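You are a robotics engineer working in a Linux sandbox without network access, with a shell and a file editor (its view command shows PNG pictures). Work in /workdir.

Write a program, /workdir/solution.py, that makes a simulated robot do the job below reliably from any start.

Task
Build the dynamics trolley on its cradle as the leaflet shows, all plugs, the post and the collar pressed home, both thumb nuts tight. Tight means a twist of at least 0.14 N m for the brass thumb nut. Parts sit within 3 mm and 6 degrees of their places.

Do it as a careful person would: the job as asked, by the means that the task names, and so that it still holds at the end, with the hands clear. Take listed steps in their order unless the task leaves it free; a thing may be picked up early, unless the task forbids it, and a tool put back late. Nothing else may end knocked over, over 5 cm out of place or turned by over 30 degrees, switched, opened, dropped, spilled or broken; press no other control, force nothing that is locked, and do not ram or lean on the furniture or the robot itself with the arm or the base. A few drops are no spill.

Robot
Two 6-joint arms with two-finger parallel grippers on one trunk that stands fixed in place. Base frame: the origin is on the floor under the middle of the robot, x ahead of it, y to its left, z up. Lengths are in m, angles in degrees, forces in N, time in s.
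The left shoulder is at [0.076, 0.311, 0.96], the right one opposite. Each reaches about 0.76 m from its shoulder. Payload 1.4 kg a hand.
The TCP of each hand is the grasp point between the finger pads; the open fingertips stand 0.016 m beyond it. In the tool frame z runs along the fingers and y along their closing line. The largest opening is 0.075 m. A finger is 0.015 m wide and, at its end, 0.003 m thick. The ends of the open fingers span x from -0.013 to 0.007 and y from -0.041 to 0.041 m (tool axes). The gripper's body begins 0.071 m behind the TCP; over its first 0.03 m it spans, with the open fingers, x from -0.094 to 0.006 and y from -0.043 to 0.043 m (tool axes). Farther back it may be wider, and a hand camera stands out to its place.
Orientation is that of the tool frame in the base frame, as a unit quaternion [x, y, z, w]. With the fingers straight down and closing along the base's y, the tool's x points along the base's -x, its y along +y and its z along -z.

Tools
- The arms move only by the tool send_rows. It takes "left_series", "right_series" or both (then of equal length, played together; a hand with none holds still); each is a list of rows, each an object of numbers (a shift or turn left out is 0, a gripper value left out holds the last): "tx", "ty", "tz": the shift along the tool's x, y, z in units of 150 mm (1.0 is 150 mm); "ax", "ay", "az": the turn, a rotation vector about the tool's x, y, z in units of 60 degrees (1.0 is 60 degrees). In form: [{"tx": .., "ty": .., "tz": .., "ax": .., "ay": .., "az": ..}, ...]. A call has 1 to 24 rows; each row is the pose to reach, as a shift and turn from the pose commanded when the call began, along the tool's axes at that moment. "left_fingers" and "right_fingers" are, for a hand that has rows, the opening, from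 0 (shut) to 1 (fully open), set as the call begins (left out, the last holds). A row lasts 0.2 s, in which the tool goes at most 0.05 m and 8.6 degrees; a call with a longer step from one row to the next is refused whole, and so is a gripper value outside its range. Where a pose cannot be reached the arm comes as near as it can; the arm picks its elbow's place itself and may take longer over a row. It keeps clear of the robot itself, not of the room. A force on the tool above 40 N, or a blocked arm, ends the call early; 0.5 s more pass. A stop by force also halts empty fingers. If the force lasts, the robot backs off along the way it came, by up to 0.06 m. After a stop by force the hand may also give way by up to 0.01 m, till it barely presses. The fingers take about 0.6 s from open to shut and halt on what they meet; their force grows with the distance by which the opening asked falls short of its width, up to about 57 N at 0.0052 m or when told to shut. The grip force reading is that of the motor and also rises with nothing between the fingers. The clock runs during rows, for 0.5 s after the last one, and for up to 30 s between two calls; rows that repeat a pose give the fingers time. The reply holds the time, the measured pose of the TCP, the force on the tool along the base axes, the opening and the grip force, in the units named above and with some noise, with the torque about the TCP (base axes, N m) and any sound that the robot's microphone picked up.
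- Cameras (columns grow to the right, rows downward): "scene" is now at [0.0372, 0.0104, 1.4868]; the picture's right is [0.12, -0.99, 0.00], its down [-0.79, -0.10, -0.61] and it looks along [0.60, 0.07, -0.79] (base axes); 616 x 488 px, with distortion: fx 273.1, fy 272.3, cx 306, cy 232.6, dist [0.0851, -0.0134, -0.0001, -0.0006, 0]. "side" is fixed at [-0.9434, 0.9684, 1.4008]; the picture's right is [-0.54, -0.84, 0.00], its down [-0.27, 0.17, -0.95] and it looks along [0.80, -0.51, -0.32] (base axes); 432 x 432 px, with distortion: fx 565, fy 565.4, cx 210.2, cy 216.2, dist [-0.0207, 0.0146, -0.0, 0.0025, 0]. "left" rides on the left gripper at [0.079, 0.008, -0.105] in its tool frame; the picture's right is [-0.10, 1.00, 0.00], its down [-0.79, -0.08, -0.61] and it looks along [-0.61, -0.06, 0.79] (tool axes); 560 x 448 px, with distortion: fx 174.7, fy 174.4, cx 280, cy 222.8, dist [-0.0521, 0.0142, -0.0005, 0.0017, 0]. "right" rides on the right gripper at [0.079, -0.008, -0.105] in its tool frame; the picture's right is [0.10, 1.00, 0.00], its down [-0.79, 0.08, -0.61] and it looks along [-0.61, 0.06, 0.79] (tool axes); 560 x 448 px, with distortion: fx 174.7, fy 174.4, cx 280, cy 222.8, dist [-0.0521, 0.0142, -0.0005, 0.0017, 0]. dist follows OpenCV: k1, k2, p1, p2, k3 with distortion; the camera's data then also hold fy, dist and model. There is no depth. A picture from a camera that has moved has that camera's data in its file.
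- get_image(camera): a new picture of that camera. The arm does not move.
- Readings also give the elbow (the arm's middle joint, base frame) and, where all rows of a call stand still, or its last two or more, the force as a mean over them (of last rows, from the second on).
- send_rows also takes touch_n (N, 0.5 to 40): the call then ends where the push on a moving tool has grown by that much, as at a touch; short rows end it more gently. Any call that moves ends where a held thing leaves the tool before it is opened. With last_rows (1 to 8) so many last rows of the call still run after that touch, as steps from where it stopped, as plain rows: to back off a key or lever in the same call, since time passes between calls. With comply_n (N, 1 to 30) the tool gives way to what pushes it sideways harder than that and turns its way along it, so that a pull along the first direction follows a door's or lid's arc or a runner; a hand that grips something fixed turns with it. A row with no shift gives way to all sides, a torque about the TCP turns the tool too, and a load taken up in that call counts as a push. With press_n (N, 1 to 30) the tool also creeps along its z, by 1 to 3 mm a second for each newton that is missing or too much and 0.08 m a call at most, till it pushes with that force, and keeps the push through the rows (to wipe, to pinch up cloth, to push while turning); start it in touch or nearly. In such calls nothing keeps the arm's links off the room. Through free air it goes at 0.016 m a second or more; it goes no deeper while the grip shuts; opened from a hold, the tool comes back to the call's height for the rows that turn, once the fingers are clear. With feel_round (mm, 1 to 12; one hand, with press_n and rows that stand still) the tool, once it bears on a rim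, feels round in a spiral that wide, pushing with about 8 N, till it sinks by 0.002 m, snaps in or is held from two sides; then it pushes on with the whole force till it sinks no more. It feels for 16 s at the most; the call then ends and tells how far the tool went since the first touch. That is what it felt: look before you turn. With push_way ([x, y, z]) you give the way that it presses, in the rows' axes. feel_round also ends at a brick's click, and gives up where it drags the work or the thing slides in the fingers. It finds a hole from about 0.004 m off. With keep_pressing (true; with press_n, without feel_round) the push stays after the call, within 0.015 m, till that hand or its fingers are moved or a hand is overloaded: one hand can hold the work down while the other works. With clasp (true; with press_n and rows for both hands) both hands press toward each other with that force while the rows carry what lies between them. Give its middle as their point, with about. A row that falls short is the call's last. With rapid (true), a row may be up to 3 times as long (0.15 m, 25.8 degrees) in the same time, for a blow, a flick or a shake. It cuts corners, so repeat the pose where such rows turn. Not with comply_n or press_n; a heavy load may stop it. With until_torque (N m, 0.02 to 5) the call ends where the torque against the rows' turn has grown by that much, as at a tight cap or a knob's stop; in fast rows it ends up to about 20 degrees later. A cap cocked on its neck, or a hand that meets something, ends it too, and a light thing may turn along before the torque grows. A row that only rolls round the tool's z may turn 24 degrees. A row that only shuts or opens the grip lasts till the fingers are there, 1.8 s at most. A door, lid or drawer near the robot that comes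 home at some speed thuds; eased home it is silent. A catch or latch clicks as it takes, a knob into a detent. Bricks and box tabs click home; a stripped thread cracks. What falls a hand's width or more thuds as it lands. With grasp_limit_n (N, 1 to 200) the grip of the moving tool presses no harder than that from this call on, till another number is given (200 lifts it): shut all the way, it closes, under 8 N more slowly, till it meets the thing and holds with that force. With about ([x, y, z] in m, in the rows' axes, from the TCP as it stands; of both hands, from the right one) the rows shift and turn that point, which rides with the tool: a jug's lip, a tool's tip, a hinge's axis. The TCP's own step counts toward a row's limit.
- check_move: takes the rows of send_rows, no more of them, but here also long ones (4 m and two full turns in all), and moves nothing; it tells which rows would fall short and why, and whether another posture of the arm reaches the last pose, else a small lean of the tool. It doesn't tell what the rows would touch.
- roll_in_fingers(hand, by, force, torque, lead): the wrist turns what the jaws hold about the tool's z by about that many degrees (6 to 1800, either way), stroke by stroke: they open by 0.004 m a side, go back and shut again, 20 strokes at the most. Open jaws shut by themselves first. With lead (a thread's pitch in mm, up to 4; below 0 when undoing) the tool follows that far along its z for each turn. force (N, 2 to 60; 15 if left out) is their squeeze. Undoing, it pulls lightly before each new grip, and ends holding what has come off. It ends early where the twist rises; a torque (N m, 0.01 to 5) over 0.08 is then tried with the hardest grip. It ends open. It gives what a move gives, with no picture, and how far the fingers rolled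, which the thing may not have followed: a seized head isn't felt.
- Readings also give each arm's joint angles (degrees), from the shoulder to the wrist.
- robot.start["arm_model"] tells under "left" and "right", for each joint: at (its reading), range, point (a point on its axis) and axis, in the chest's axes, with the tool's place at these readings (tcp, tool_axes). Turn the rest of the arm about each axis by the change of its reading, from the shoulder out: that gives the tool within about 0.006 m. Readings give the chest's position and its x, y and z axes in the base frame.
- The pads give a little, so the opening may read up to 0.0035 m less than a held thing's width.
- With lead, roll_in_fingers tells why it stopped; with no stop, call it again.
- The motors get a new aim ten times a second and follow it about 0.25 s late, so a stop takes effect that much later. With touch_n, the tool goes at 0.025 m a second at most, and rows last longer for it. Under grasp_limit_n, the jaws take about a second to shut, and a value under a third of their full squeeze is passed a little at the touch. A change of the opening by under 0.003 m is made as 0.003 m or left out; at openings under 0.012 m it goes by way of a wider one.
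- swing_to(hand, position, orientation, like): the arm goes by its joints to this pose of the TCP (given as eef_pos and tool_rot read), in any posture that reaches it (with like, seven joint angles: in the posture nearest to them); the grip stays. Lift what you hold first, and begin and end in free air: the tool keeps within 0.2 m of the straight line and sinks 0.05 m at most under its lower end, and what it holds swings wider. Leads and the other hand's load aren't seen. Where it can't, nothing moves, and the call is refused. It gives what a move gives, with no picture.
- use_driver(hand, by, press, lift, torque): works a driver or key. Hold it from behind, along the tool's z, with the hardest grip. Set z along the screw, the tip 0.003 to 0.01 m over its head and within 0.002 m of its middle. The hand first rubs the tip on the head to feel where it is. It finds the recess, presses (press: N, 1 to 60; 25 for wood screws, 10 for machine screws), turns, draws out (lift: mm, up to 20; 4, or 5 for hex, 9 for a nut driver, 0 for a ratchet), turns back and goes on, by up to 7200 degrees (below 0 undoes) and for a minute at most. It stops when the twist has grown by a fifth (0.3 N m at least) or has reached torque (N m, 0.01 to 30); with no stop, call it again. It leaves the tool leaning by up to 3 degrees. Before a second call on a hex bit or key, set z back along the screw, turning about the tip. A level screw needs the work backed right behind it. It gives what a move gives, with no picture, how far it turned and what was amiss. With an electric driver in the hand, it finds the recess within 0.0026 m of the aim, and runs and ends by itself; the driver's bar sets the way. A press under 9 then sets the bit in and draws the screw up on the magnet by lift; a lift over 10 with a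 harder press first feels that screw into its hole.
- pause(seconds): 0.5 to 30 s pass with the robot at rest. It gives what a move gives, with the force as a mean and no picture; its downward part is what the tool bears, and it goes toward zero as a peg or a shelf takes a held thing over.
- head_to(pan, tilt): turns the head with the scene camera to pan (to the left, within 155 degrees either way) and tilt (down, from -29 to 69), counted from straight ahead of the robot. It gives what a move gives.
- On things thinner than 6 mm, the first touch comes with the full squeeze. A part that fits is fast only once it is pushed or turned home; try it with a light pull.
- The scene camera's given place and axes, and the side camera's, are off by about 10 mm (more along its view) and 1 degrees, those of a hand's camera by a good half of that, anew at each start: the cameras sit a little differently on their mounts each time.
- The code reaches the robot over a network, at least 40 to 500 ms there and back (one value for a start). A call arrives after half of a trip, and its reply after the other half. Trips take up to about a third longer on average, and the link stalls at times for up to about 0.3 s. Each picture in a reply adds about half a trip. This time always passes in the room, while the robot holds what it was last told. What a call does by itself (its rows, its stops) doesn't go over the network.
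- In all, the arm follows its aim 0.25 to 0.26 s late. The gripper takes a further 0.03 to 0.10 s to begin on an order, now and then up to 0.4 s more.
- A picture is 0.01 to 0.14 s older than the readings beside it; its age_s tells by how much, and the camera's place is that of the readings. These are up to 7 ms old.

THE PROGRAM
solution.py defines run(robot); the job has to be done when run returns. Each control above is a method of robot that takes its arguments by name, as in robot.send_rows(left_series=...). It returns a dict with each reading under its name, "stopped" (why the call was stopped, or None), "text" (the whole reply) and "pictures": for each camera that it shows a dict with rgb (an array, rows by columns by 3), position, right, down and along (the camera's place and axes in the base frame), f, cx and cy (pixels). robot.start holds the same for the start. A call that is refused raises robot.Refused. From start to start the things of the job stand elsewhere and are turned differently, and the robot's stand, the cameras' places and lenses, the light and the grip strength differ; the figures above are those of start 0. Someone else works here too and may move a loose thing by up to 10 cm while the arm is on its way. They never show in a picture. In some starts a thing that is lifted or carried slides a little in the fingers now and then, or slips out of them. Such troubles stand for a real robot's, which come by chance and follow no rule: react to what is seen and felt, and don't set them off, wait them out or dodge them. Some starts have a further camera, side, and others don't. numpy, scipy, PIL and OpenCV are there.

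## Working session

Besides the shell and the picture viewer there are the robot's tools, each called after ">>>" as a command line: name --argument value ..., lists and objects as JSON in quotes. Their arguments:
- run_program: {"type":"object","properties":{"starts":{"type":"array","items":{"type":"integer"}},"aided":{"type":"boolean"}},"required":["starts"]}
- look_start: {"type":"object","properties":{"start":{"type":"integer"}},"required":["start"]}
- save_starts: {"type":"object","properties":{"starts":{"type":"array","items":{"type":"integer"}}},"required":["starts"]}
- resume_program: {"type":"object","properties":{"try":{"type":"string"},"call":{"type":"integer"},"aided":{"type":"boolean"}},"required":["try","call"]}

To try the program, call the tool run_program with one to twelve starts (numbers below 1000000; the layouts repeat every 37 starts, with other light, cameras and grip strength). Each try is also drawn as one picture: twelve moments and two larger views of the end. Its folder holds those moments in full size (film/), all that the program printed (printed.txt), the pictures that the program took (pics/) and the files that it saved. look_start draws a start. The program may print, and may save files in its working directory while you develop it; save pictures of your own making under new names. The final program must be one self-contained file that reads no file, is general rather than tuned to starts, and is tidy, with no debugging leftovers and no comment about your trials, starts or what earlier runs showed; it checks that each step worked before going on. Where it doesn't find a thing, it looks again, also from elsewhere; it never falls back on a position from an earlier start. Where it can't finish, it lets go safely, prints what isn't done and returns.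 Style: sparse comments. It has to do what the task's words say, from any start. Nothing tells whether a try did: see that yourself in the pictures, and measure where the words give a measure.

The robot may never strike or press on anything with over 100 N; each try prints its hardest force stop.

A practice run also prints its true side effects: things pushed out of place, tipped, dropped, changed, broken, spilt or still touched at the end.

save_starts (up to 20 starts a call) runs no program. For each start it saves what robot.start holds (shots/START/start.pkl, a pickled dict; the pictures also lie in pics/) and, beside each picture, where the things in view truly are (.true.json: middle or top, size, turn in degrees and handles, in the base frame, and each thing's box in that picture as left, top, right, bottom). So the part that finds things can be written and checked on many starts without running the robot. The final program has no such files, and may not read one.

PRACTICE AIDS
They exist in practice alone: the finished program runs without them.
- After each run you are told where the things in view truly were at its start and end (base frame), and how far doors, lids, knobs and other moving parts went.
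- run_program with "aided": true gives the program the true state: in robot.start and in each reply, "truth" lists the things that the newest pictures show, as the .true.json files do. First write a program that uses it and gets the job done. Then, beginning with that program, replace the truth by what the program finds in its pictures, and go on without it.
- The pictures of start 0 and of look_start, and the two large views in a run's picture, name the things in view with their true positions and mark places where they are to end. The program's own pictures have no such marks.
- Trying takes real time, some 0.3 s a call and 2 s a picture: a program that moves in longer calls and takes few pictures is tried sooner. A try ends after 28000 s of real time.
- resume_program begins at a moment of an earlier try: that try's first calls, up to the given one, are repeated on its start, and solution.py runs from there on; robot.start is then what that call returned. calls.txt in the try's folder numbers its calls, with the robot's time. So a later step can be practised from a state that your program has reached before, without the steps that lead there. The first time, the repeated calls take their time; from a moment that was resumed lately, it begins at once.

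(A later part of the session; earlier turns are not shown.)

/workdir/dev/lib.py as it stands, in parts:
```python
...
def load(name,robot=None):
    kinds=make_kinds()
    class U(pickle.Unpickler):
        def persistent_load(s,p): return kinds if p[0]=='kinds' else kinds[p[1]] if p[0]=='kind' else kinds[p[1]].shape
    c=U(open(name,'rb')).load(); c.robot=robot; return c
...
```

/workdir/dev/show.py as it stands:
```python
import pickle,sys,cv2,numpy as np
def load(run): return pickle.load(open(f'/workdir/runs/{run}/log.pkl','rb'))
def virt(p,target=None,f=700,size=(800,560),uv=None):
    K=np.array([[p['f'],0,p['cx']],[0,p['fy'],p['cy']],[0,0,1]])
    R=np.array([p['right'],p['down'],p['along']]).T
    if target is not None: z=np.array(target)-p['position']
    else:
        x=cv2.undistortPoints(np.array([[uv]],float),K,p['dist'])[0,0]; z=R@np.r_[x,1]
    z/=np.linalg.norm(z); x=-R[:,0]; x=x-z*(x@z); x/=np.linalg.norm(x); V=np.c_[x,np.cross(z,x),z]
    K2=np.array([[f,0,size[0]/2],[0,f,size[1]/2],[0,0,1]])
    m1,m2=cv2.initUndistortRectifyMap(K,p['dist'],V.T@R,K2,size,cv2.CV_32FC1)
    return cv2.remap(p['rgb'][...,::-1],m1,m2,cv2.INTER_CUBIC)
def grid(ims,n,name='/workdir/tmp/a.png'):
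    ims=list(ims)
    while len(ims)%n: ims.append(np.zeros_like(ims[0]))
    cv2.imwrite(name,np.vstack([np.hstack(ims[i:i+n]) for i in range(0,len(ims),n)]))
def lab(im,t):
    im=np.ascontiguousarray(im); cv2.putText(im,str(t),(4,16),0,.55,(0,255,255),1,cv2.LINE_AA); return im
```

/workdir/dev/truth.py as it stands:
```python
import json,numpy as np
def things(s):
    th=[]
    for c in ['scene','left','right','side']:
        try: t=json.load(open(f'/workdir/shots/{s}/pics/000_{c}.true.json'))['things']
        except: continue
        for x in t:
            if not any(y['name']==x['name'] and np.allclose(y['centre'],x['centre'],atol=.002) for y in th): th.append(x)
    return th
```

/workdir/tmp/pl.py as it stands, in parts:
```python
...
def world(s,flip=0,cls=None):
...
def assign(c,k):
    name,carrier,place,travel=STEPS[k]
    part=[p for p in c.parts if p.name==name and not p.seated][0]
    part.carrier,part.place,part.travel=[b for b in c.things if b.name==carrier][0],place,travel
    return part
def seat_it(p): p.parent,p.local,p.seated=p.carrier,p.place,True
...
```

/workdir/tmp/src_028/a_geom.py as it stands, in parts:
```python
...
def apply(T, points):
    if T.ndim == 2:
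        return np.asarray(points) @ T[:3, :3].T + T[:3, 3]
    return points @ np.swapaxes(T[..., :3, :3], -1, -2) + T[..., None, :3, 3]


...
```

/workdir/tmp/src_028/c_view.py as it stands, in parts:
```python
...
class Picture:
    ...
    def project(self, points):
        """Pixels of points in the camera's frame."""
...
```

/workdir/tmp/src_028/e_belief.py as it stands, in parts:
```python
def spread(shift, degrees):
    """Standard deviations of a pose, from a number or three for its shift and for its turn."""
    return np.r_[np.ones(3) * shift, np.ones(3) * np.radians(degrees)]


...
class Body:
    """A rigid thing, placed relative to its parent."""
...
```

```bash
cd /workdir; cat dev/lib.py; cat dev/go.py; cat tmp/pl.py; cat tmp/q1.py; ls runs | tail -40
```

```text
import sys,os,pickle,time,glob,traceback,json
sys.path.insert(0,'/workdir/dev')
for _f in sorted(glob.glob(os.environ.get('SRC','/workdir/src')+'/*.py')): exec(compile(open(_f).read(),_f,'exec'))
np.set_printoptions(precision=2,suppress=True,linewidth=170)
from show import grid,lab
from truth import things
def overlay(pic,cam,bodies,wanted,scale=3,box=None,flip=True):
    im=cv2.resize(np.clip(pic.rgb[...,::-1],0,255).astype(np.uint8),None,fx=scale,fy=scale,interpolation=cv2.INTER_CUBIC)
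    o=Outline(pic,cam,[(b.shape,b.pose) for b in bodies],[bodies.index(b) for b in wanted],3)
    if len(o.uv):
        for (u,v),m in zip((o.uv+.5)*scale-.5,o.match()): cv2.circle(im,(int(u*16),int(v*16)),13,(0,255,0) if m>.3 else (255,0,255),-1,cv2.LINE_AA,4)
    if box: im=im[box[1]*scale:box[3]*scale,box[0]*scale:box[2]*scale]
    return cv2.rotate(im,cv2.ROTATE_180) if flip else im
class Rec:
    """Records all calls."""
    def __init__(s,robot,n=0): s.robot=robot; s.start=robot.start; s.Refused=robot.Refused; s.log=[]; s.n=n; s.t=0; s.truth=s.last_truth=None
    def __getattr__(s,name):
        if name.startswith('__'): raise AttributeError(name)
        def f(**k):
            r=getattr(s.robot,name)(**k); s.n+=1; s.t=r.get('time_s',s.t)
            with open('calls.pkl','ab') as fh: pickle.dump((s.n,name,k,{a:b for a,b in r.items() if a!='pictures'}),fh)
            if r.get('pictures'):
                os.makedirs('raw',exist_ok=True); pickle.dump(r,open(f'raw/{s.n:04d}.pkl','wb'))
            if 'truth' in r: s.last_truth=r['truth']
            if 'truth' in r and name=='get_image': s.truth=r['truth']
            return r
        return f
    def save(s): pickle.dump(s.start,open('start.pkl','wb'))
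def calls(d):
    out={}
    with open(d+'/calls.pkl','rb') as f, contextlib.suppress(EOFError):
        while 1: n,*r=pickle.load(f); out[n]=r
    return out
class Replay:
    Refused=RuntimeError
    def __init__(s,run): s.start,s.log=pickle.load(open(glob.glob(f'/workdir/runs/{run}/log.pkl')[0],'rb')); s.i=0; s.n=0; s.t=0; s.truth=s.last_truth=None
    def __getattr__(s,name):
        if name.startswith('__'): raise AttributeError(name)
        def f(**k):
            n,nm,kk,r=s.log[s.i]; assert nm==name,(n,nm,name); s.i+=1; s.n=n; s.t=r.get('time_s',s.t)
            if 'truth' in r: s.last_truth=r['truth']
            if 'truth' in r and name=='get_image': s.truth=r['truth']
            return r
        return f
def dump(c,name):
    r=c.robot; c.robot=None
    try:
        class P(pickle.Pickler):
            def persistent_id(s,o):
                for k,v in c.kinds.items():
                    if o is v: return ('kind',k)
                    if o is v.shape: return ('shape',k)
                if o is c.kinds: return ('kinds',0)
        for h in c.hands: h.picture._tones={}
        P(open(name,'wb')).dump(c)
    finally: c.robot=r
def load(name,robot=None):
    kinds=make_kinds()
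    class U(pickle.Unpickler):
        def persistent_load(s,p): return kinds if p[0]=='kinds' else kinds[p[1]] if p[0]=='kind' else kinds[p[1]].shape
    c=U(open(name,'rb')).load(); c.robot=robot; return c
def fmt(v,n=1): return '['+' '.join(f'{x:.{n}f}' for x in np.ravel(v))+']'
def six(d): return fmt(d[:3])+fmt(np.degrees(d[3:]))
NAMES={'wheel set':'wheel set','ballast block':'ballast','trolley deck':'deck','brass mass':'brass mass','red mass':'red mass','timing card':'card','axle keeper':'keeper','brass thumb nut':'nut','mass post':'post','grip collar':'collar','card clip':'clip','red buffer':'buffer','tow hitch':'tow eye'}
def talkative(base):
    class Dev(base):
        def say(s,*a): print(f'#{s.robot.n} {s.robot.t:.0f}s',*a,flush=True)
        def call(s,control,**k):
            r=super().call(control,**k)
            extra=[l for l in r['text'].split('\n') if l.strip() and not l.startswith(('time_s','left_','right_','chest','head')) and 'joints allow' not in l]
            if extra: s.say('   TEXT',' | '.join(extra)[:400],fmt(max((h.force for h in s.hands),key=norm)))
            return r
        def look(s,hand,*wanted):
            sc=super().look(hand,*wanted); s.compare()
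            if wanted:
                p=s.current if s.current in wanted else None; first=wanted[0]
                if p or not (s.current and s.holder(s.current)): s.say(f'  look {hand.name[0]}',first.name,f'{sc.get(first,9):.2f}',*([p.name,f'{sc.get(p,9):.2f}'] if p else []))
                s.picture(hand,p or s.current or first,wanted)
            return sc
        def true(s,part,ref=None):
            ts=[t for t in s.robot.last_truth or [] if NAMES.get(t['name'])==part.name]
            if not ts: return 'T?'
            t=min(ts,key=lambda t:norm(np.array(t['centre'])*1000-part.middle))
            return 'T'+fmt(np.array(t['centre'])*1000-(part.middle if ref is None else ref))+f"/{t['tilt']}"
        def state(s,part):
            o=s.offset(part); h=s.holder(part)
            return fmt(o[0])+f'{o[1]:.0f} '+s.true(part,apply(part.carrier.pose@part.place,part.shape.centre))+(' F'+fmt(h.force,0) if h else '')
        def locate(s,part,eyes,*a):
            before=part.local.copy(); t=time.time(); r=super().locate(part,eyes,*a)
            if getattr(s,'mute',0): s.say('    scan',f'{r:.2f}',s.true(part)); return r
            s.say('  locate',''.join(e.name[0] for e in eyes),f'{r:.2f}','moved',six(unstep(inv(before)@part.local)),s.true(part),f'{time.time()-t:.0f}s' if time.time()-t>4 else '')
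            for e in eyes: s.picture(e,part,list(dict.fromkeys(s.family(s.cradle)+[part])),e.pn)
            return r
        def take_picture(s,hand):
            r=super().take_picture(hand)
            if hand: hand.pn=s.robot.n
            return r
        def sink(s,part,h):
            if h<part.travel: s.say('  ready',s.state(part))
            super().sink(part,h); s.say('  sunk',s.state(part))
        def has_entered(s,part):
            r=super().has_entered(part); s.say('ENTER',part.name,r,s.state(part),'lean',round(np.degrees(np.arccos(np.clip(-s.holder(part).pose[2,2],-1,1))))); return r
        def sweep(s,part,*a):
            n=s.robot.n; super().sweep(part,*a)
            if s.robot.n>n: s.say('  swept',s.robot.n-n,s.state(part))
        def zigzag(s,part,*a):
            n=s.robot.n; super().zigzag(part,*a); s.say('  zigzag',s.robot.n-n,s.state(part))
        def gauge(s,part):
            r=super().gauge(part); s.say('  gauge',f'{r:.1f}',s.state(part)); return r
        def lower_home(s,part):
            r=super().lower_home(part); s.say('HOME',part.name,r,s.state(part)); return r
        def push(s,hand,force,point):
            super().push(hand,force,point)
            if norm(force)>8: s.say('  press',fmt(force,0),s.state(s.current),fmt(hand.force,0))
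        def press_home(s,part):
            r=super().press_home(part); s.say('HOME',part.name,part.snapped,s.state(part)); return r
        def review(s,part,eyes):
            r=super().review(part,eyes); s.say('REVIEW',part.name,f'{r:.2f}',s.state(part)); return r
        def poke(s,part,*a):
            s.say('POKE',part.name); return super().poke(part,*a)
        def follow(s,hand,path,*a,**k):
            try: super().follow(hand,path,*a,**k)
            except Trouble: s.say('FOLLOW',fmt(np.degrees(path[-1])),fmt(np.degrees(hand.q-path[-1]))); raise
        def persist(s,what,action):
            def act(attempt):
                try: return action(attempt)
                except Exception as e:
                    s.say('TROUBLE',type(e).__name__,e,'<'.join(f.name+str(f.lineno) for f in traceback.extract_tb(e.__traceback__)[::-1] if 'lib.py' not in f.filename)); raise
            return super().persist(what,act)
        def compare(s):
            told=s.__dict__.setdefault('_told',{})
            for t in s.robot.truth or []:
                ps=[p for p in s.parts if p.name==NAMES.get(t['name'])]
                if ps and all(p.found for p in ps) and s.robot.n>14:
                    d=min((np.array(t['centre'])*1000-apply(p.pose,p.shape.centre) for p in ps),key=norm)
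                    if norm(d)>9 and norm(told.get(t['name'],0)-d)>6: s.say('  TRUTH',t['name'],fmt(d,0),t['centre'],t['yaw'],t['tilt']); told[t['name']]=d
        def settle(s,hand,*a,**k):
            n=s.robot.n; r=super().settle(hand,*a,**k)
            if r>1: s.say(f'  settle {r:.2f} in',s.robot.n-n)
            return r
        def picture(s,hand,p,wanted,n=None):
            n=n or s.robot.n
            os.makedirs('ov',exist_ok=True)
            uv=hand.picture.project(apply(inv(hand.camera.pose),apply(p.pose,p.shape.centre)))
            u,v=np.clip(uv,(90,70),hand.picture.size-(90,70)).astype(int)
            try: cv2.imwrite(f'ov/{n:04d}.jpg',lab(overlay(hand.picture,hand.camera.pose,s.bodies(),list(wanted),3,(u-90,v-70,u+90,v+70)),f'{n} {hand.name[0]} {p.name}'))
            except Exception as e: print(e)
        def twists(s,*a):
            out=[]
            try:
                for t in super().twists(*a): out.append(t); yield t
            finally: s.say('  twists',fmt(out,2),a[1].turned,f'{a[0].opening:.1f}')
        def strokes(s,*a):
            h,g=super().strokes(*a); s.say('STROKES',h.name,len(g),round(np.degrees(np.arccos(np.clip(-g[0,2,2],-1,1))))); return h,g
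        def close_on(s,part,grip,*a):
            try: super().close_on(part,grip,*a)
            finally: s.say('  closed',f'{grip.hand.opening:.1f}/{grip.width:.1f}',six(unstep(inv(part.pose@grip.pose)@grip.hand.pose)))
        def plan(s,part,*a):
            t=time.time(); r=super().plan(part,*a); s.focus=part
            lean=lambda T:round(np.degrees(np.arccos(np.clip(-T[2,2],-1,1))))
            s.say('PLAN',part.name,f'{r[0]:.1f}',[(g.hand.name[0],round(float(g.width)),lean(part.pose@g.pose)) for g in r[1] or []],f'{time.time()-t:.0f}s'); return r
        def rel(s,a,b):
            ts={NAMES.get(t['name']):t for t in s.robot.last_truth or []}
            if a not in ts or b not in ts: return 'R?'
            return 'R'+fmt((np.array(ts[a]['centre'])-ts[b]['centre'])*1000)+f" tilt {ts[a]['tilt']} yaw {ts[a]['yaw']}/{ts[b]['yaw']}"
        def examine(s,card):
            before=card.local.copy(); s.mute=True
            try: super().examine(card)
            finally: s.mute=False
            s.say('EXAMINE moved',six(unstep(inv(before)@card.local)),s.true(card),'tilt',round(np.degrees(np.arccos(card.pose[2,2]))),f'{s.showing(card,s.hands):.2f}')
            for e in s.hands: s.picture(e,card,[card]+s.hands,e.pn)
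        def centre(s,card,eyes):
            s.say('CENTRE',s.state(card),s.rel('card','clip')); super().centre(card,eyes); s.say('CENTRED',s.state(card),s.rel('card','clip'))
        def confirm(s,part,*a):
            try: super().confirm(part,*a)
            finally:
                if part.name=='card': s.say('CARD',s.state(part),s.rel('card','clip'))
        def mind_pins(s,part,views):
            before=part.local.copy(); super().mind_pins(part,views); s.say('  pins',part.name,'flipped' if angle(before,part.local)>90 else 'kept')
        def square_up(s,part):
            before=part.pose; super().square_up(part); s.say('  square',six(unstep(inv(before)@part.pose)))
        def inspect(s,part,spot):
            r=super().inspect(part,spot); s.say('inspect',part.name,fmt(spot),r,six(unstep(part.pose))); return r
    Dev.__qualname__=Dev.__name__='Dev'; globals()['Dev']=Dev
    return Dev
def sheet(run,ns,cols=3):
    d=glob.glob(f'/workdir/runs/{run}*')[0]
    fs=[f for f in sorted(glob.glob(d+'/ov/*.jpg')) if int(f[-8:-4]) in ns]
    grid([cv2.imread(f) for f in fs],cols)
import contextlib
TOP=globals().get('Builder') or Turner
def refresh(c):
    c.cradle.shape=cradle_shape(); c.chassis.shape=chassis_shape(); c.table.shape,c.room.shape=room_shapes(*c.cradle.pose[:2,3])
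    for b,(extras,_) in zip(c.boards,BOARDS): b.shape=Shape(BOARD,*extras)
@contextlib.contextmanager
def quiet():
    with open('log.txt','w') as f, contextlib.redirect_stdout(f): yield
    print(''.join(open('log.txt').readlines()[-1:])[:200])
def zoom(run,ns,cols=3,crop=(120,90,420,330),s=1):
    d=glob.glob(f'/workdir/runs/{run}*')[0]; ims=[]
    for n in ns:
        im=cv2.imread(f'{d}/ov/{n:04d}.jpg')[crop[1]:crop[3],crop[0]:crop[2]]; ims.append(lab(cv2.resize(im,None,fx=s,fy=s,interpolation=cv2.INTER_AREA if s<1 else cv2.INTER_CUBIC),n))
    grid(ims,cols)
"""python3 dev/go.py FIRST LAST [RUN CALL]: writes a dev solution.py"""
import sys,glob
a,b=sys.argv[1:3]
if len(sys.argv)>3:
    d=glob.glob(f'/workdir/runs/{sys.argv[3]}*')[0]
    init=f"r=Rec(robot,{sys.argv[4]}); c=load('{d}/s{sys.argv[4]}.pkl',r); refresh(c)"; first='pass'
else: init='r=Rec(robot); c=Dev(r)'; first="c.persist('survey',lambda a:c.survey()); c.say('surveyed'); dump(c,f's{r.n}.pkl')"
open('/workdir/solution.py','w').write(f'''import sys; sys.path.insert(0,'/workdir/dev')
from lib import *
Dev=talkative(TOP)
def run(robot):
    {init}
    with quiet():
        try:
            {first}
            for k in range({a},{b}):
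                c.mount(*STEPS[k]); c.say('DONE',k,STEPS[k][0]); dump(c,f's{{r.n}}.pkl')
            c.park()
        except Exception: traceback.print_exc(file=sys.stdout); dump(c,f'x{{r.n}}.pkl')
    r.save()
''')
import sys; sys.path.insert(0,'/workdir/dev')
from lib import *
LAY=pickle.load(open('/workdir/tmp/layouts.pkl','rb'))
st=pickle.load(open('/workdir/shots/0/start.pkl','rb'))
KINDS=make_kinds()
def world(s,flip=0,cls=None):
    class R: start=st
    c=(cls or Planner)(R()); L=LAY[s]
    C=L['C'].copy()
    if s in (8,12,13,14,15,21,25,34,36): C[:2,3]=min(3,round(((L['L'][0,3]+L['R'][0,3])/2+45-438)/50))*50+438, round((L['R'][1,3]+312)/50)*50
    for b,T in zip([c.cradle]+c.boards,(C,L['L'],L['R'])): b.local=at(z=-TABLE)@T
    for p in c.parts: p.kind=KINDS[p.name]
    c.table.shape,c.room.shape=room_shapes(*c.cradle.pose[:2,3])
    ks=[p for p in c.parts if p.name=='keeper']
    for k in L['keepers']:
        if k['centre'][2]<.755:
            p=ks.pop(); p.parent=c.table; p.local=at(k['centre'][0]*1000,k['centre'][1]*1000,8.6)@turn(EZ,k['yaw']+180*flip)@turn(EX,90)@at(z=-2)
    for h in c.hands: h.q=h.home
    return c
def desc(c,part,seat,chain):
    if chain is None: return 'NONE'
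    lean=lambda T:round(np.degrees(np.arccos(np.clip(-T[2,2],-1,1))))
    g=chain[-1]; S=Stand(c,g.hand,part,seat,g.pose[None],np.array([g.width]),part.travel+10,1); T=S.best(0)[1]
    return f"{lean(part.pose@chain[0].pose)}"+''.join(f"{g.hand.name[0].upper()}{'xyz'[np.abs(g.pose[:3,1]).argmax()] if not part.kind.round else ''}" for g in chain)+f"{lean(T)}"
def assign(c,k):
    name,carrier,place,travel=STEPS[k]
    part=[p for p in c.parts if p.name==name and not p.seated][0]
    part.carrier,part.place,part.travel=[b for b in c.things if b.name==carrier][0],place,travel
    return part
def seat_it(p): p.parent,p.local,p.seated=p.carrier,p.place,True
if __name__=='__main__':
  only=list(map(int,sys.argv[2].split(','))) if sys.argv[2]!='all' else range(17)
  for s in map(int,sys.argv[3:]):
    c=world(s,int(sys.argv[1])); out=[]; t=time.time()
    for k in range(17):
        part=assign(c,k)
        if k in only:
            t1=time.time(); cost,chain=c.plan(part); out.append(f"{part.name[:4]}{'_' if part.parent is c.table else ''}:{desc(c,part,part.carrier.pose@part.place,chain)}/{cost:.0f}"+(f'({time.time()-t1:.0f}s)' if time.time()-t1>8 else ''))
        seat_it(part)
    print(s,c.cradle.pose[:2,3].round(-1).astype(int),' '.join(out),round(time.time()-t),flush=True)
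from pl import *
for s in range(37):
    c=world(s,0,Builder); card=[p for p in c.parts if p.name=='card'][0]; b=card.parent
    for k in range(16): seat_it(assign(c,k))
    poses,widths,costs,_=card.kind.grips; hand=c.hands[1]
    def room(shift,yaw):
        old=b.local.copy(); b.local=at(-shift)@old@turn(EZ,yaw)
        S=Stand(c,hand,card,card.pose,poses,widths,24,.5); r=np.where(S.costs<np.inf,S.room,-9).max(); b.local=old; return r
    need=[next((sh for sh in range(0,200,10) if room(sh,yaw)>8),999) for yaw in (0,-15,15,-25,25)]
    print(s,c.cradle.pose[:2,3].round(-1),'card',fmt(card.pose[:2,3],0),'yaw',round(np.degrees(rotvec(card.pose)[2])),'room',round(room(0,0)),'shift needed at yaw 0,-15,15,-25,25:',need,flush=True)
027_start21
027_start23
027_start26
027_start30
027_start33
027_start6
027_start9
028_start38
028_start39
028_start41
028_start42
028_start43
028_start44
028_start46
028_start54
028_start57
028_start63
028_start67
028_start70
029_start41
029_start42
029_start57
029_start67
030_start14
030_start15
030_start2
030_start29
030_start30
030_start5
030_start6
030_start9
031_start104
031_start14
031_start30
031_start43
031_start46
031_start67
031_start83
031_start88
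031_start9
```

```bash
cd /workdir; ls runs/028_start57 runs/028_start57/ov | tail -60; cat runs/031_start*/solution.py | head -60
```

```text
1707.jpg
1723.jpg
1742.jpg
1763.jpg
1779.jpg
1782.jpg
1783.jpg
1803.jpg
1820.jpg
1839.jpg
1847.jpg
1855.jpg
1856.jpg
1858.jpg
1859.jpg
1879.jpg
1891.jpg
1893.jpg
1901.jpg
1906.jpg
1907.jpg
1909.jpg
1910.jpg
1925.jpg
1941.jpg
1959.jpg
1977.jpg
1980.jpg
1981.jpg
2000.jpg
2017.jpg
2032.jpg
2042.jpg
2051.jpg
2053.jpg
2061.jpg
2068.jpg
2069.jpg
2071.jpg
2072.jpg
2079.jpg
2080.jpg
2083.jpg
2084.jpg
2088.jpg
2089.jpg
2091.jpg
2092.jpg
2101.jpg
2102.jpg
2105.jpg
2106.jpg
2112.jpg
2113.jpg
2115.jpg
2116.jpg
2123.jpg
2126.jpg
2130.jpg
2131.jpg
import sys; sys.path.insert(0,'/workdir/dev')
from lib import *
Dev=talkative(TOP)
def run(robot):
    r=Rec(robot); c=Dev(r); s=int(os.getcwd().split('start')[-1])
    c.SQ,c.LEAD={0:(4,0),1:(2,0),2:(4,4)}[s//37]
    with quiet():
        try:
            c.persist('survey',lambda a:c.survey()); c.say('surveyed')
            card=c.current=[p for p in c.parts if p.name=='card'][0]
            card.carrier,card.place,card.travel=c.chassis,at(-90,0,65+11+15.4),16.4
            c.lean(card)
            c.persist('card',lambda a:c.draw(card,.5*a)); c.say('DONE')
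        except Exception: traceback.print_exc(file=sys.stdout); dump(c,f'x{r.n}.pkl')
    r.save()
import sys; sys.path.insert(0,'/workdir/dev')
from lib import *
Dev=talkative(TOP)
def run(robot):
    r=Rec(robot); c=Dev(r); s=int(os.getcwd().split('start')[-1])
    c.SQ,c.LEAD={0:(4,0),1:(2,0),2:(4,4)}[s//37]
    with quiet():
        try:
            c.persist('survey',lambda a:c.survey()); c.say('surveyed')
            card=c.current=[p for p in c.parts if p.name=='card'][0]
            card.carrier,card.place,card.travel=c.chassis,at(-90,0,65+11+15.4),16.4
            c.lean(card)
            c.persist('card',lambda a:c.draw(card,.5*a)); c.say('DONE')
        except Exception: traceback.print_exc(file=sys.stdout); dump(c,f'x{r.n}.pkl')
    r.save()
import sys; sys.path.insert(0,'/workdir/dev')
from lib import *
Dev=talkative(TOP)
def run(robot):
    r=Rec(robot); c=Dev(r); s=int(os.getcwd().split('start')[-1])
    c.SQ,c.LEAD={0:(4,0),1:(2,0),2:(4,4)}[s//37]
    with quiet():
        try:
            c.persist('survey',lambda a:c.survey()); c.say('surveyed')
            card=c.current=[p for p in c.parts if p.name=='card'][0]
            card.carrier,card.place,card.travel=c.chassis,at(-90,0,65+11+15.4),16.4
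            c.lean(card)
            c.persist('card',lambda a:c.draw(card,.5*a)); c.say('DONE')
        except Exception: traceback.print_exc(file=sys.stdout); dump(c,f'x{r.n}.pkl')
    r.save()
import sys; sys.path.insert(0,'/workdir/dev')
from lib import *
Dev=talkative(TOP)
def run(robot):
    r=Rec(robot); c=Dev(r); s=int(os.getcwd().split('start')[-1])
    c.SQ,c.LEAD={0:(4,0),1:(2,0),2:(4,4)}[s//37]
    with quiet():
        try:
            c.persist('survey',lambda a:c.survey()); c.say('surveyed')
            card=c.current=[p for p in c.parts if p.name=='card'][0]
            card.carrier,card.place,card.travel=c.chassis,at(-90,0,65+11+15.4),16.4
            c.lean(card)
            c.persist('card',lambda a:c.draw(card,.5*a)); c.say('DONE')
        except Exception: traceback.print_exc(file=sys.stdout); dump(c,f'x{r.n}.pkl')
    r.save()
```

```bash
cd /workdir; ls runs/028_start57/raw | tail -30; ls runs/028_start57/pics | tail; grep -n "DONE 15" -A12 runs/028_start57/log.txt | cut -c1-200; cat dev/show.py
```

```text
875_left.json
875_left.png
877_left.json
877_left.png
904_left.json
904_left.png
932_left.json
932_left.png
954_left.json
954_left.png
713:#2048 3436s DONE 15 collar
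714-#2048 3436s PLAN card inf [] 0s
715-#2048 3436s PLAN card 9.6 [('r', 2, 0), ('l', 2, 60), ('r', 2, 60)] 1s
716-#2051 3446s   look r board 0.69 card 0.59
717-#2053 3449s   look r board 0.70 card 0.61
718-#2056 3453s   settle 1.79 in 3
719-#2060 3459s   closed 1.4/3.4 [0.8 -1.0 -4.2][0.8 0.4 -0.3]
720-#2061 3459s   look r board 0.72 card 0.11
721-#2063 3463s PLAN card 9.6 [('r', 2, 9), ('l', 2, 61), ('r', 2, 60)] 1s
722-#2068 3479s   TRUTH timing card [5 -5 -6] [0.426, -0.012, 0.981] 82.0 21
723-#2069 3479s   locate rl 0.46 moved [10.6 -3.1 -1.8][-1.7 -4.4 0.1] T[0.0 -12.7 -7.5]/21 
724-#2071 3482s   TRUTH timing card [0 -13 -7] [0.426, -0.012, 0.981] 82.0 21
725-#2072 3482s   locate rl 0.35 moved [0.4 0.1 -0.2][-0.6 -0.7 0.7] T[-0.8 -13.5 -8.0]/21 
import pickle,sys,cv2,numpy as np
def load(run): return pickle.load(open(f'/workdir/runs/{run}/log.pkl','rb'))
def virt(p,target=None,f=700,size=(800,560),uv=None):
    K=np.array([[p['f'],0,p['cx']],[0,p['fy'],p['cy']],[0,0,1]])
    R=np.array([p['right'],p['down'],p['along']]).T
    if target is not None: z=np.array(target)-p['position']
    else:
        x=cv2.undistortPoints(np.array([[uv]],float),K,p['dist'])[0,0]; z=R@np.r_[x,1]
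    z/=np.linalg.norm(z); x=-R[:,0]; x=x-z*(x@z); x/=np.linalg.norm(x); V=np.c_[x,np.cross(z,x),z]
    K2=np.array([[f,0,size[0]/2],[0,f,size[1]/2],[0,0,1]])
    m1,m2=cv2.initUndistortRectifyMap(K,p['dist'],V.T@R,K2,size,cv2.CV_32FC1)
    return cv2.remap(p['rgb'][...,::-1],m1,m2,cv2.INTER_CUBIC)
def grid(ims,n,name='/workdir/tmp/a.png'):
    ims=list(ims)
    while len(ims)%n: ims.append(np.zeros_like(ims[0]))
    cv2.imwrite(name,np.vstack([np.hstack(ims[i:i+n]) for i in range(0,len(ims),n)]))
def lab(im,t):
    im=np.ascontiguousarray(im); cv2.putText(im,str(t),(4,16),0,.55,(0,255,255),1,cv2.LINE_AA); return imls: cannot access 'runs/028_start57/raw': No such file or directory
```

```bash
cd /workdir; ls runs/028_start57/pics/ | grep -E "^(20[45][0-9])_" ; python3 - <<'E'
import cv2,glob
fs=sorted(glob.glob('runs/028_start57/pics/*right.png'),key=lambda f:int(f.split('/')[-1].split('_')[0]))
print(fs[-30:])
E
```

```text
2054_right.json
2054_right.png
2057_right.json
2057_right.png
2058_left.json
2058_left.png
['runs/028_start57/pics/1967_right.png', 'runs/028_start57/pics/1969_right.png', 'runs/028_start57/pics/1977_right.png', 'runs/028_start57/pics/1982_right.png', 'runs/028_start57/pics/1985_right.png', 'runs/028_start57/pics/2001_right.png', 'runs/028_start57/pics/2018_right.png', 'runs/028_start57/pics/2036_right.png', 'runs/028_start57/pics/2054_right.png', 'runs/028_start57/pics/2057_right.png', 'runs/028_start57/pics/2077_right.png', 'runs/028_start57/pics/2094_right.png', 'runs/028_start57/pics/2109_right.png', 'runs/028_start57/pics/2119_right.png', 'runs/028_start57/pics/2128_right.png', 'runs/028_start57/pics/2131_right.png', 'runs/028_start57/pics/2139_right.png', 'runs/028_start57/pics/2146_right.png', 'runs/028_start57/pics/2149_right.png', 'runs/028_start57/pics/2157_right.png',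 'runs/028_start57/pics/2162_right.png', 'runs/028_start57/pics/2167_right.png', 'runs/028_start57/pics/2170_right.png', 'runs/028_start57/pics/2180_right.png', 'runs/028_start57/pics/2183_right.png', 'runs/028_start57/pics/2190_right.png', 'runs/028_start57/pics/2193_right.png', 'runs/028_start57/pics/2201_right.png', 'runs/028_start57/pics/2204_right.png', 'runs/028_start57/pics/2208_right.png']
```

```bash
cd /workdir; python3 - <<'E'
import cv2,glob,numpy as np
ims=[cv2.rotate(cv2.imread(f'runs/028_start57/pics/{n}_right.png'),cv2.ROTATE_180) for n in (2119,2128)]
cv2.imwrite('tmp/a.png',np.vstack([cv2.resize(i,None,fx=1.8,fy=1.8,interpolation=cv2.INTER_CUBIC) for i in ims]))
E
```

```text
(no output)
```

View /workdir/tmp/a.png

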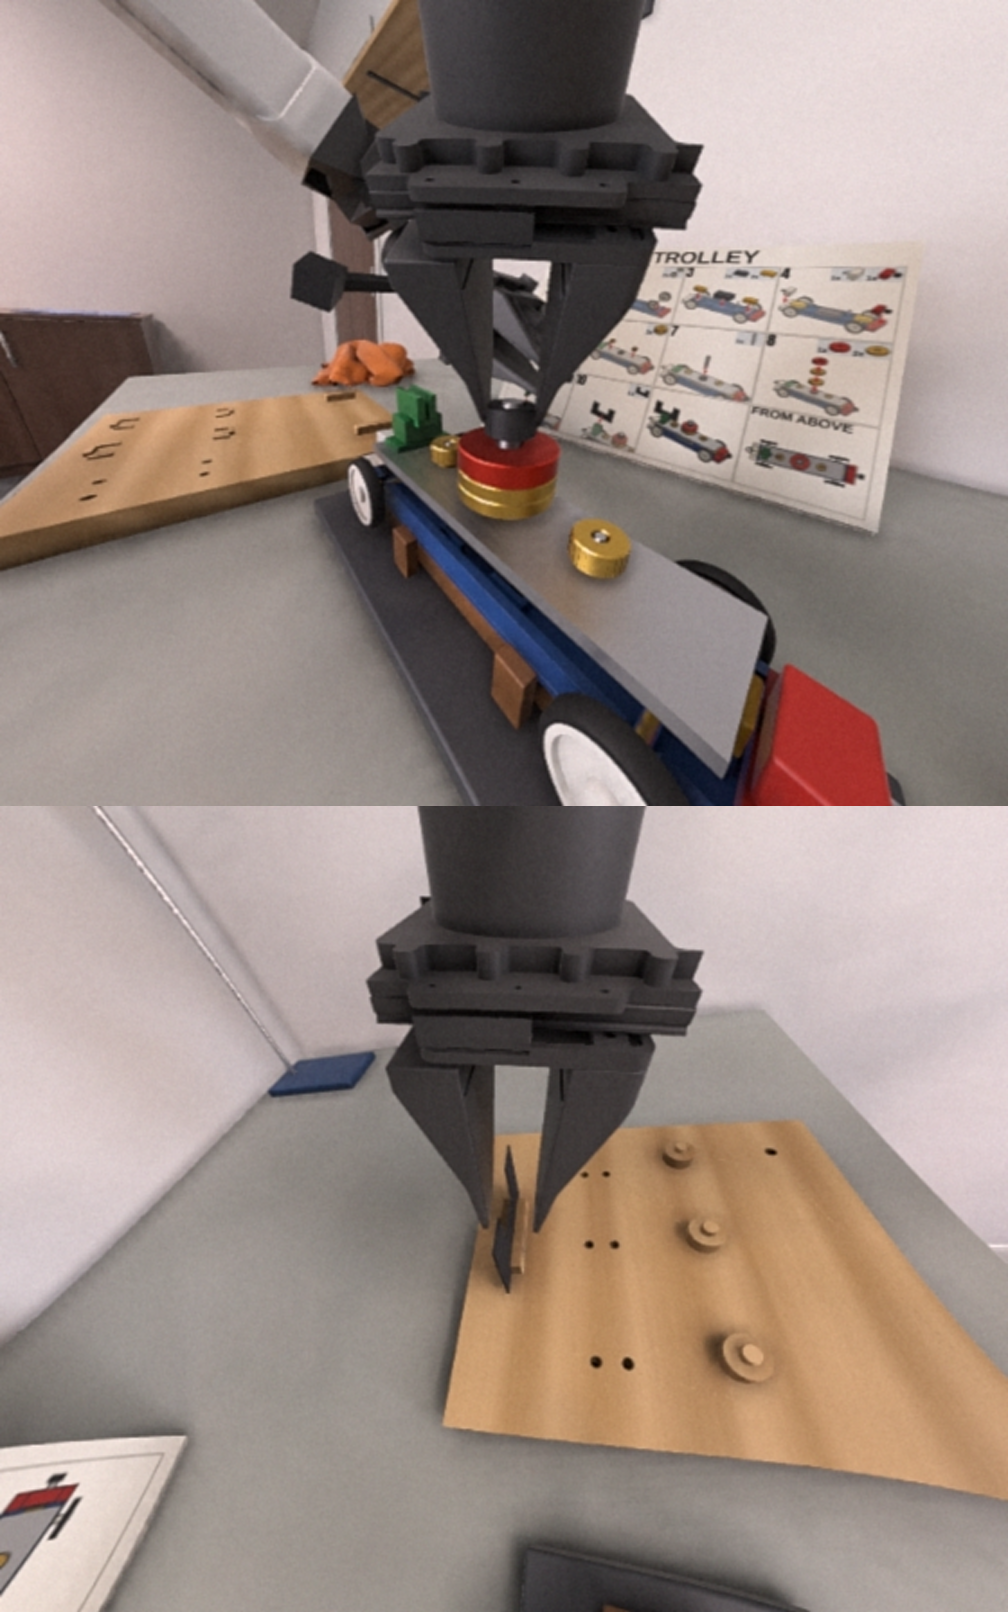

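```bash
cd /workdir/tmp; cat > q2.py <<'E'
from pl import *
c=world(20,0,Builder)
for k in range(16): seat_it(assign(c,k))
b=c.boards[1]
out=[]
for n in (2128,2131):
    d=json.load(open(f'/workdir/runs/028_start57/pics/{n}_right.json')); d['rgb']=cv2.imread(f'/workdir/runs/028_start57/pics/{n}_right.png')[...,::-1]
    if n==2128: print({k:v for k,v in d.items() if k!='rgb'})
    pic=Picture(d); cam=Body(c.belief,'c',None,None,pic.stated,spread(12,5))
    bodies=c.things+[c.table,c.room]
    for _ in range(2): print(c.belief.see(pic,cam,bodies,[b]).values())
    im=cv2.resize(np.clip(pic.rgb[...,::-1],0,255).astype(np.uint8),None,fx=8,fy=8,interpolation=cv2.INTER_CUBIC)
    a=np.linspace(0,2*np.pi,24,endpoint=False)
    for x in (-80,0):
        for r,z,col in ((14,22,(255,0,0)),(14,32,(0,255,0)),(5.5,39,(0,0,255))):
            uv=pic.project(apply(inv(cam.pose)@b.pose,np.c_[x+r*np.cos(a),-25+r*np.sin(a),z+0*a]))
            for u,v in (uv+.5)*8-.5: cv2.circle(im,(int(u),int(v)),1,col,-1)
        u,v=(uv.mean(0)*8).astype(int); out.append(cv2.rotate(im[max(v-200,0):max(v-200,0)+400,max(u-200,0):max(u-200,0)+400],cv2.ROTATE_180))
grid(out,2)
E
OMP_NUM_THREADS=1 python3 q2.py; OMP_NUM_THREADS=1 python3 q1.py; cd ..; grep -h "TRUTH" runs/028_start*/log.txt | grep -v "card" | head -40
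```

```text
{'position': [0.5822, -0.1534, 0.9735], 'right': [0.962, 0.1134, 0.2483], 'down': [-0.0663, -0.7855, 0.6154], 'along': [0.2648, -0.6085, -0.7481], 'f': 174.7, 'cx': 280.0, 'cy': 222.8, 'fy': 174.4, 'dist': [-0.0521, 0.0142, -0.0005, 0.0017, 0], 'model': 'radial', 'age_s': 0.082}
dict_values([np.float32(0.6979098)])
dict_values([np.float32(0.69648033)])
dict_values([np.float32(0.66037154)])
dict_values([np.float32(0.6596307)])
0 [540. 100.] card [578 -221] yaw -93 room 17 shift needed at yaw 0,-15,15,-25,25: [0, 0, 20, 0, 10]
1 [440. -50.] card [521 -354] yaw -86 room 35 shift needed at yaw 0,-15,15,-25,25: [0, 0, 0, 0, 0]
2 [590.  50.] card [628 -262] yaw -94 room -9 shift needed at yaw 0,-15,15,-25,25: [50, 0, 60, 0, 40]
3 [490. 100.] card [569 -212] yaw -84 room 8 shift needed at yaw 0,-15,15,-25,25: [0, 0, 0, 0, 0]
4 [440. -50.] card [505 -362] yaw -84 room 38 shift needed at yaw 0,-15,15,-25,25: [0, 0, 0, 0, 0]
5 [ 540. -100.] card [617 -404] yaw -89 room -9 shift needed at yaw 0,-15,15,-25,25: [30, 60, 0, 50, 0]
6 [540.  50.] card [608 -265] yaw -90 room -9 shift needed at yaw 0,-15,15,-25,25: [40, 0, 30, 0, 0]
7 [440.  50.] card [490 -274] yaw -93 room 35 shift needed at yaw 0,-15,15,-25,25: [0, 0, 0, 0, 0]
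8 [490.  50.] card [542 -252] yaw -79 room 25 shift needed at yaw 0,-15,15,-25,25: [0, 0, 0, 0, 0]
9 [590.   0.] card [648 -294] yaw -83 room -9 shift needed at yaw 0,-15,15,-25,25: [70, 70, 20, 50, 0]
10 [490.  50.] card [526 -260] yaw -89 room 28 shift needed at yaw 0,-15,15,-25,25: [0, 0, 0, 0, 0]
11 [590.  50.] card [654 -268] yaw -93 room -9 shift needed at yaw 0,-15,15,-25,25: [80, 30, 80, 0, 50]
12 [490.  50.] card [551 -255] yaw -87 room 22 shift needed at yaw 0,-15,15,-25,25: [0, 0, 0, 0, 0]
13 [ 490. -100.] card [532 -409] yaw -87 room 36 shift needed at yaw 0,-15,15,-25,25: [0, 0, 0, 0, 0]
14 [590.  50.] card [682 -252] yaw -82 room -9 shift needed at yaw 0,-15,15,-25,25: [110, 100, 80, 70, 30]
15 [590. -50.] card [652 -372] yaw -90 room -9 shift needed at yaw 0,-15,15,-25,25: [80, 90, 30, 60, 0]
16 [590.   0.] card [668 -304] yaw -84 room -9 shift needed at yaw 0,-15,15,-25,25: [90, 90, 40, 70, 0]
17 [540. 100.] card [584 -203] yaw -86 room -9 shift needed at yaw 0,-15,15,-25,25: [20, 0, 20, 0, 0]
18 [490. -50.] card [560 -363] yaw -91 room 20 shift needed at yaw 0,-15,15,-25,25: [0, 0, 0, 0, 0]
19 [490.  -0.] card [541 -318] yaw -91 room 25 shift needed at yaw 0,-15,15,-25,25: [0, 0, 0, 0, 0]
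20 [540.  50.] card [622 -269] yaw -88 room -9 shift needed at yaw 0,-15,15,-25,25: [50, 20, 30, 0, 0]
21 [590. -50.] card [680 -375] yaw -93 room -9 shift needed at yaw 0,-15,15,-25,25: [110, 110, 70, 80, 10]
22 [440.  50.] card [536 -261] yaw -88 room 26 shift needed at yaw 0,-15,15,-25,25: [0, 0, 0, 0, 0]
23 [440. 100.] card [525 -213] yaw -91 room 34 shift needed at yaw 0,-15,15,-25,25: [0, 0, 0, 0, 0]
24 [440. -50.] card [534 -347] yaw -84 room 34 shift needed at yaw 0,-15,15,-25,25: [0, 0, 0, 0, 0]
25 [490.  50.] card [527 -251] yaw -82 room 28 shift needed at yaw 0,-15,15,-25,25: [0, 0, 0, 0, 0]
26 [440.  -0.] card [482 -295] yaw -84 room 37 shift needed at yaw 0,-15,15,-25,25: [0, 0, 0, 0, 0]
27 [440. -50.] card [497 -358] yaw -88 room 36 shift needed at yaw 0,-15,15,-25,25: [0, 0, 0, 0, 0]
28 [490. -50.] card [580 -358] yaw -89 room 7 shift needed at yaw 0,-15,15,-25,25: [10, 10, 0, 0, 0]
29 [540. -50.] card [630 -351] yaw -86 room -9 shift needed at yaw 0,-15,15,-25,25: [50, 60, 0, 50, 0]
30 [590. 100.] card [639 -195] yaw -81 room -9 shift needed at yaw 0,-15,15,-25,25: [80, 40, 60, 10, 20]
31 [540. 100.] card [637 -209] yaw -89 room -9 shift needed at yaw 0,-15,15,-25,25: [60, 10, 80, 0, 60]
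32 [540. -50.] card [567 -369] yaw -88 room 21 shift needed at yaw 0,-15,15,-25,25: [0, 0, 0, 0, 0]
33 [590. -50.] card [643 -365] yaw -89 room -9 shift needed at yaw 0,-15,15,-25,25: [70, 80, 20, 50, 0]
34 [540. 100.] card [588 -195] yaw -87 room -9 shift needed at yaw 0,-15,15,-25,25: [20, 0, 30, 0, 10]
35 [590.  -0.] card [631 -300] yaw -86 room -9 shift needed at yaw 0,-15,15,-25,25: [60, 50, 20, 20, 0]
36 [490.   0.] card [544 -325] yaw -94 room 24 shift needed at yaw 0,-15,15,-25,25: [0, 0, 0, 0, 0]
#15 34s   TRUTH axle keeper [-55 -23 -15] [0.243, 0.181, 0.749] 71.0 90
#1130 1939s   TRUTH red mass [-6 -5 7] [0.41, -0.447, 0.777] -174.0 24
#16 36s   TRUTH axle keeper [-96 203 -15] [0.314, 0.338, 0.749] -138.0 90
#2019 3555s   TRUTH brass mass [-4 6 -6] [0.54, -0.099, 0.823] -45.0 0
#15 33s   TRUTH axle keeper [8 225 -15] [0.403, 0.508, 0.749] -149.0 90
#15 33s   TRUTH axle keeper [95 -62 -15] [0.549, 0.221, 0.749] -167.0 90
#15 34s   TRUTH axle keeper [-47 -53 -15] [0.249, 0.23, 0.749] 123.0 90
#15 34s   TRUTH axle keeper [-11 -60 -15] [0.345, 0.223, 0.749] -169.0 90
#2613 3944s   TRUTH grip collar [-5 -7 -1] [0.439, 0.051, 0.853] -177.0 3
#16 34s   TRUTH axle keeper [12 -56 -15] [0.431, 0.163, 0.749] 175.0 90
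#122 217s   TRUTH brass mass [-10 0 1] [0.514, -0.312, 0.776] -173.0 0
#134 239s   TRUTH grip collar [-9 -0 0] [0.444, -0.356, 0.769] -173.0 0
#183 297s   TRUTH wheel set [-9 0 1] [0.588, -0.088, 0.786] -90.0 11
#266 411s   TRUTH red mass [-9 -0 -0] [0.525, -0.391, 0.777] -173.0 0
#266 411s   TRUTH brass thumb nut [-9 1 0] [0.429, -0.237, 0.769] -173.0 0
#266 411s   TRUTH mass post [-10 1 0] [0.451, -0.405, 0.778] -173.0 0
#266 411s   TRUTH red buffer [-10 0 1] [0.593, -0.376, 0.766] -83.0 0
#283 445s   TRUTH ballast block [-9 -0 0] [0.588, -0.001, 0.789] -89.0 0
#325 512s   TRUTH axle keeper [-10 -10 2] [0.431, 0.163, 0.749] 175.0 90
#341 542s   TRUTH axle keeper [-8 1 11] [0.583, 0.087, 0.827] -89.0 178
#856 1291s   TRUTH trolley deck [-9 2 1] [0.587, 0.001, 0.824] -90.0 3
#15 34s   TRUTH axle keeper [-45 194 -16] [0.312, 0.482, 0.749] -96.0 90
#32 76s   TRUTH mass post [-9 -1 -1] [0.414, -0.36, 0.778] -178.0 0
#33 76s   TRUTH red mass [-9 -2 -0] [0.489, -0.353, 0.777] -178.0 0
#1556 2659s   TRUTH grip collar [-9 -2 -0] [0.413, -0.31, 0.769] -178.0 0
#1639 2819s   TRUTH red mass [-10 4 10] [0.493, -0.352, 0.78] -176.0 18
#15 32s   TRUTH axle keeper [10 -70 -15] [0.473, 0.27, 0.749] 29.0 90
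#16 33s   TRUTH axle keeper [76 -61 -15] [0.58, 0.121, 0.749] 31.0 90
```

View /workdir/tmp/a.png

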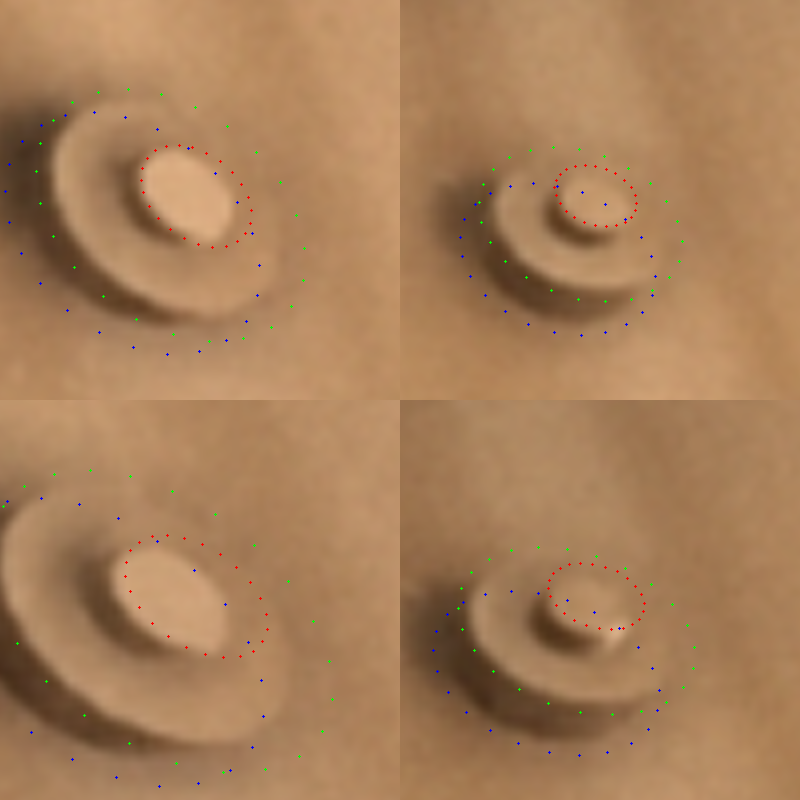

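```bash
cd /workdir
cat dev/ed.py; grep -h "TROUBLE" runs/02[78]_start*/log.txt | cut -d' ' -f3-12 | sed 's/<.*//' | awk '{$NF="";print}' | sort | uniq -c | sort -rn | head -30; grep -l "left the tool" runs/*/log.txt; grep -h "thud" runs/02[78]_start*/log.txt | head
```

```text
class Edit:
    def __init__(s,f): s.f='/workdir/'+(f if '/' in f else [x for x in ('src/'+y for y in __import__('os').listdir('/workdir/src')) if x.startswith('src/'+f+'_')][0]); s.s=open(s.f).read()
    def __call__(s,a,b):
        assert a in s.s,a
        s.s=s.s.replace(a,b); open(s.f,'w').write(s.s); return s
    def between(s,a,b,new):
        i=s.s.index(a); j=s.s.index(b,i) if b else len(s.s); s.s=s.s[:i]+new+s.s[j:]; open(s.f,'w').write(s.s); return s
     10 TROUBLE Trouble the card does not go in 
      8 TROUBLE Trouble the left arm is held up 
      7 TROUBLE Trouble the left arm has no free way 
      6 TROUBLE ValueError cannot convert float NaN to integer 
      6 TROUBLE Trouble the tow eye does not go in 
      6 TROUBLE Trouble the left arm cannot reach 
      5 TROUBLE Trouble the left fingers do not get to 
      4 TROUBLE Trouble the right fingers do not get to 
      4 TROUBLE Trouble the right arm stopped: stopped in row 
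      4 TROUBLE Trouble the right arm is held up 
      4 TROUBLE Trouble the right arm fell short 
      4 TROUBLE Trouble the nut was not found 
      4 TROUBLE Trouble the buffer does not go in 
      4 TROUBLE Trouble the ballast does not go in 
      4 TROUBLE Trouble the ballast cannot be set in with 
      3 TROUBLE Trouble the right fingers missed the post 
      3 TROUBLE Trouble the right arm cannot reach 
      3 TROUBLE Trouble the post does not go in 
      3 TROUBLE Trouble the collar does not go in 
      3 TROUBLE LinAlgError SVD did not converge 
      2 TROUBLE Trouble the right fingers missed the nut 
      2 TROUBLE Trouble the red mass is not where it 
      2 TROUBLE Trouble the nut cannot be set in with 
      2 TROUBLE Trouble the left arm stopped: stopped in row 
      2 TROUBLE Trouble the keeper does not go in 
      2 TROUBLE Trouble the brass mass is not where it 
      2 TROUBLE Trouble no hand gets at the card 
      1 TROUBLE Trouble the wheel set is not home 
      1 TROUBLE Trouble the wheel set does not go in 
      1 TROUBLE Trouble the tow eye is not home 
runs/020_start7/log.txt
runs/023_start7/log.txt
runs/027_start21/log.txt
runs/027_start6/log.txt
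runs/028_start38/log.txt
runs/028_start46/log.txt
runs/028_start57/log.txt
runs/031_start104/log.txt
runs/031_start14/log.txt
runs/031_start30/log.txt
runs/031_start67/log.txt
runs/031_start88/log.txt
```

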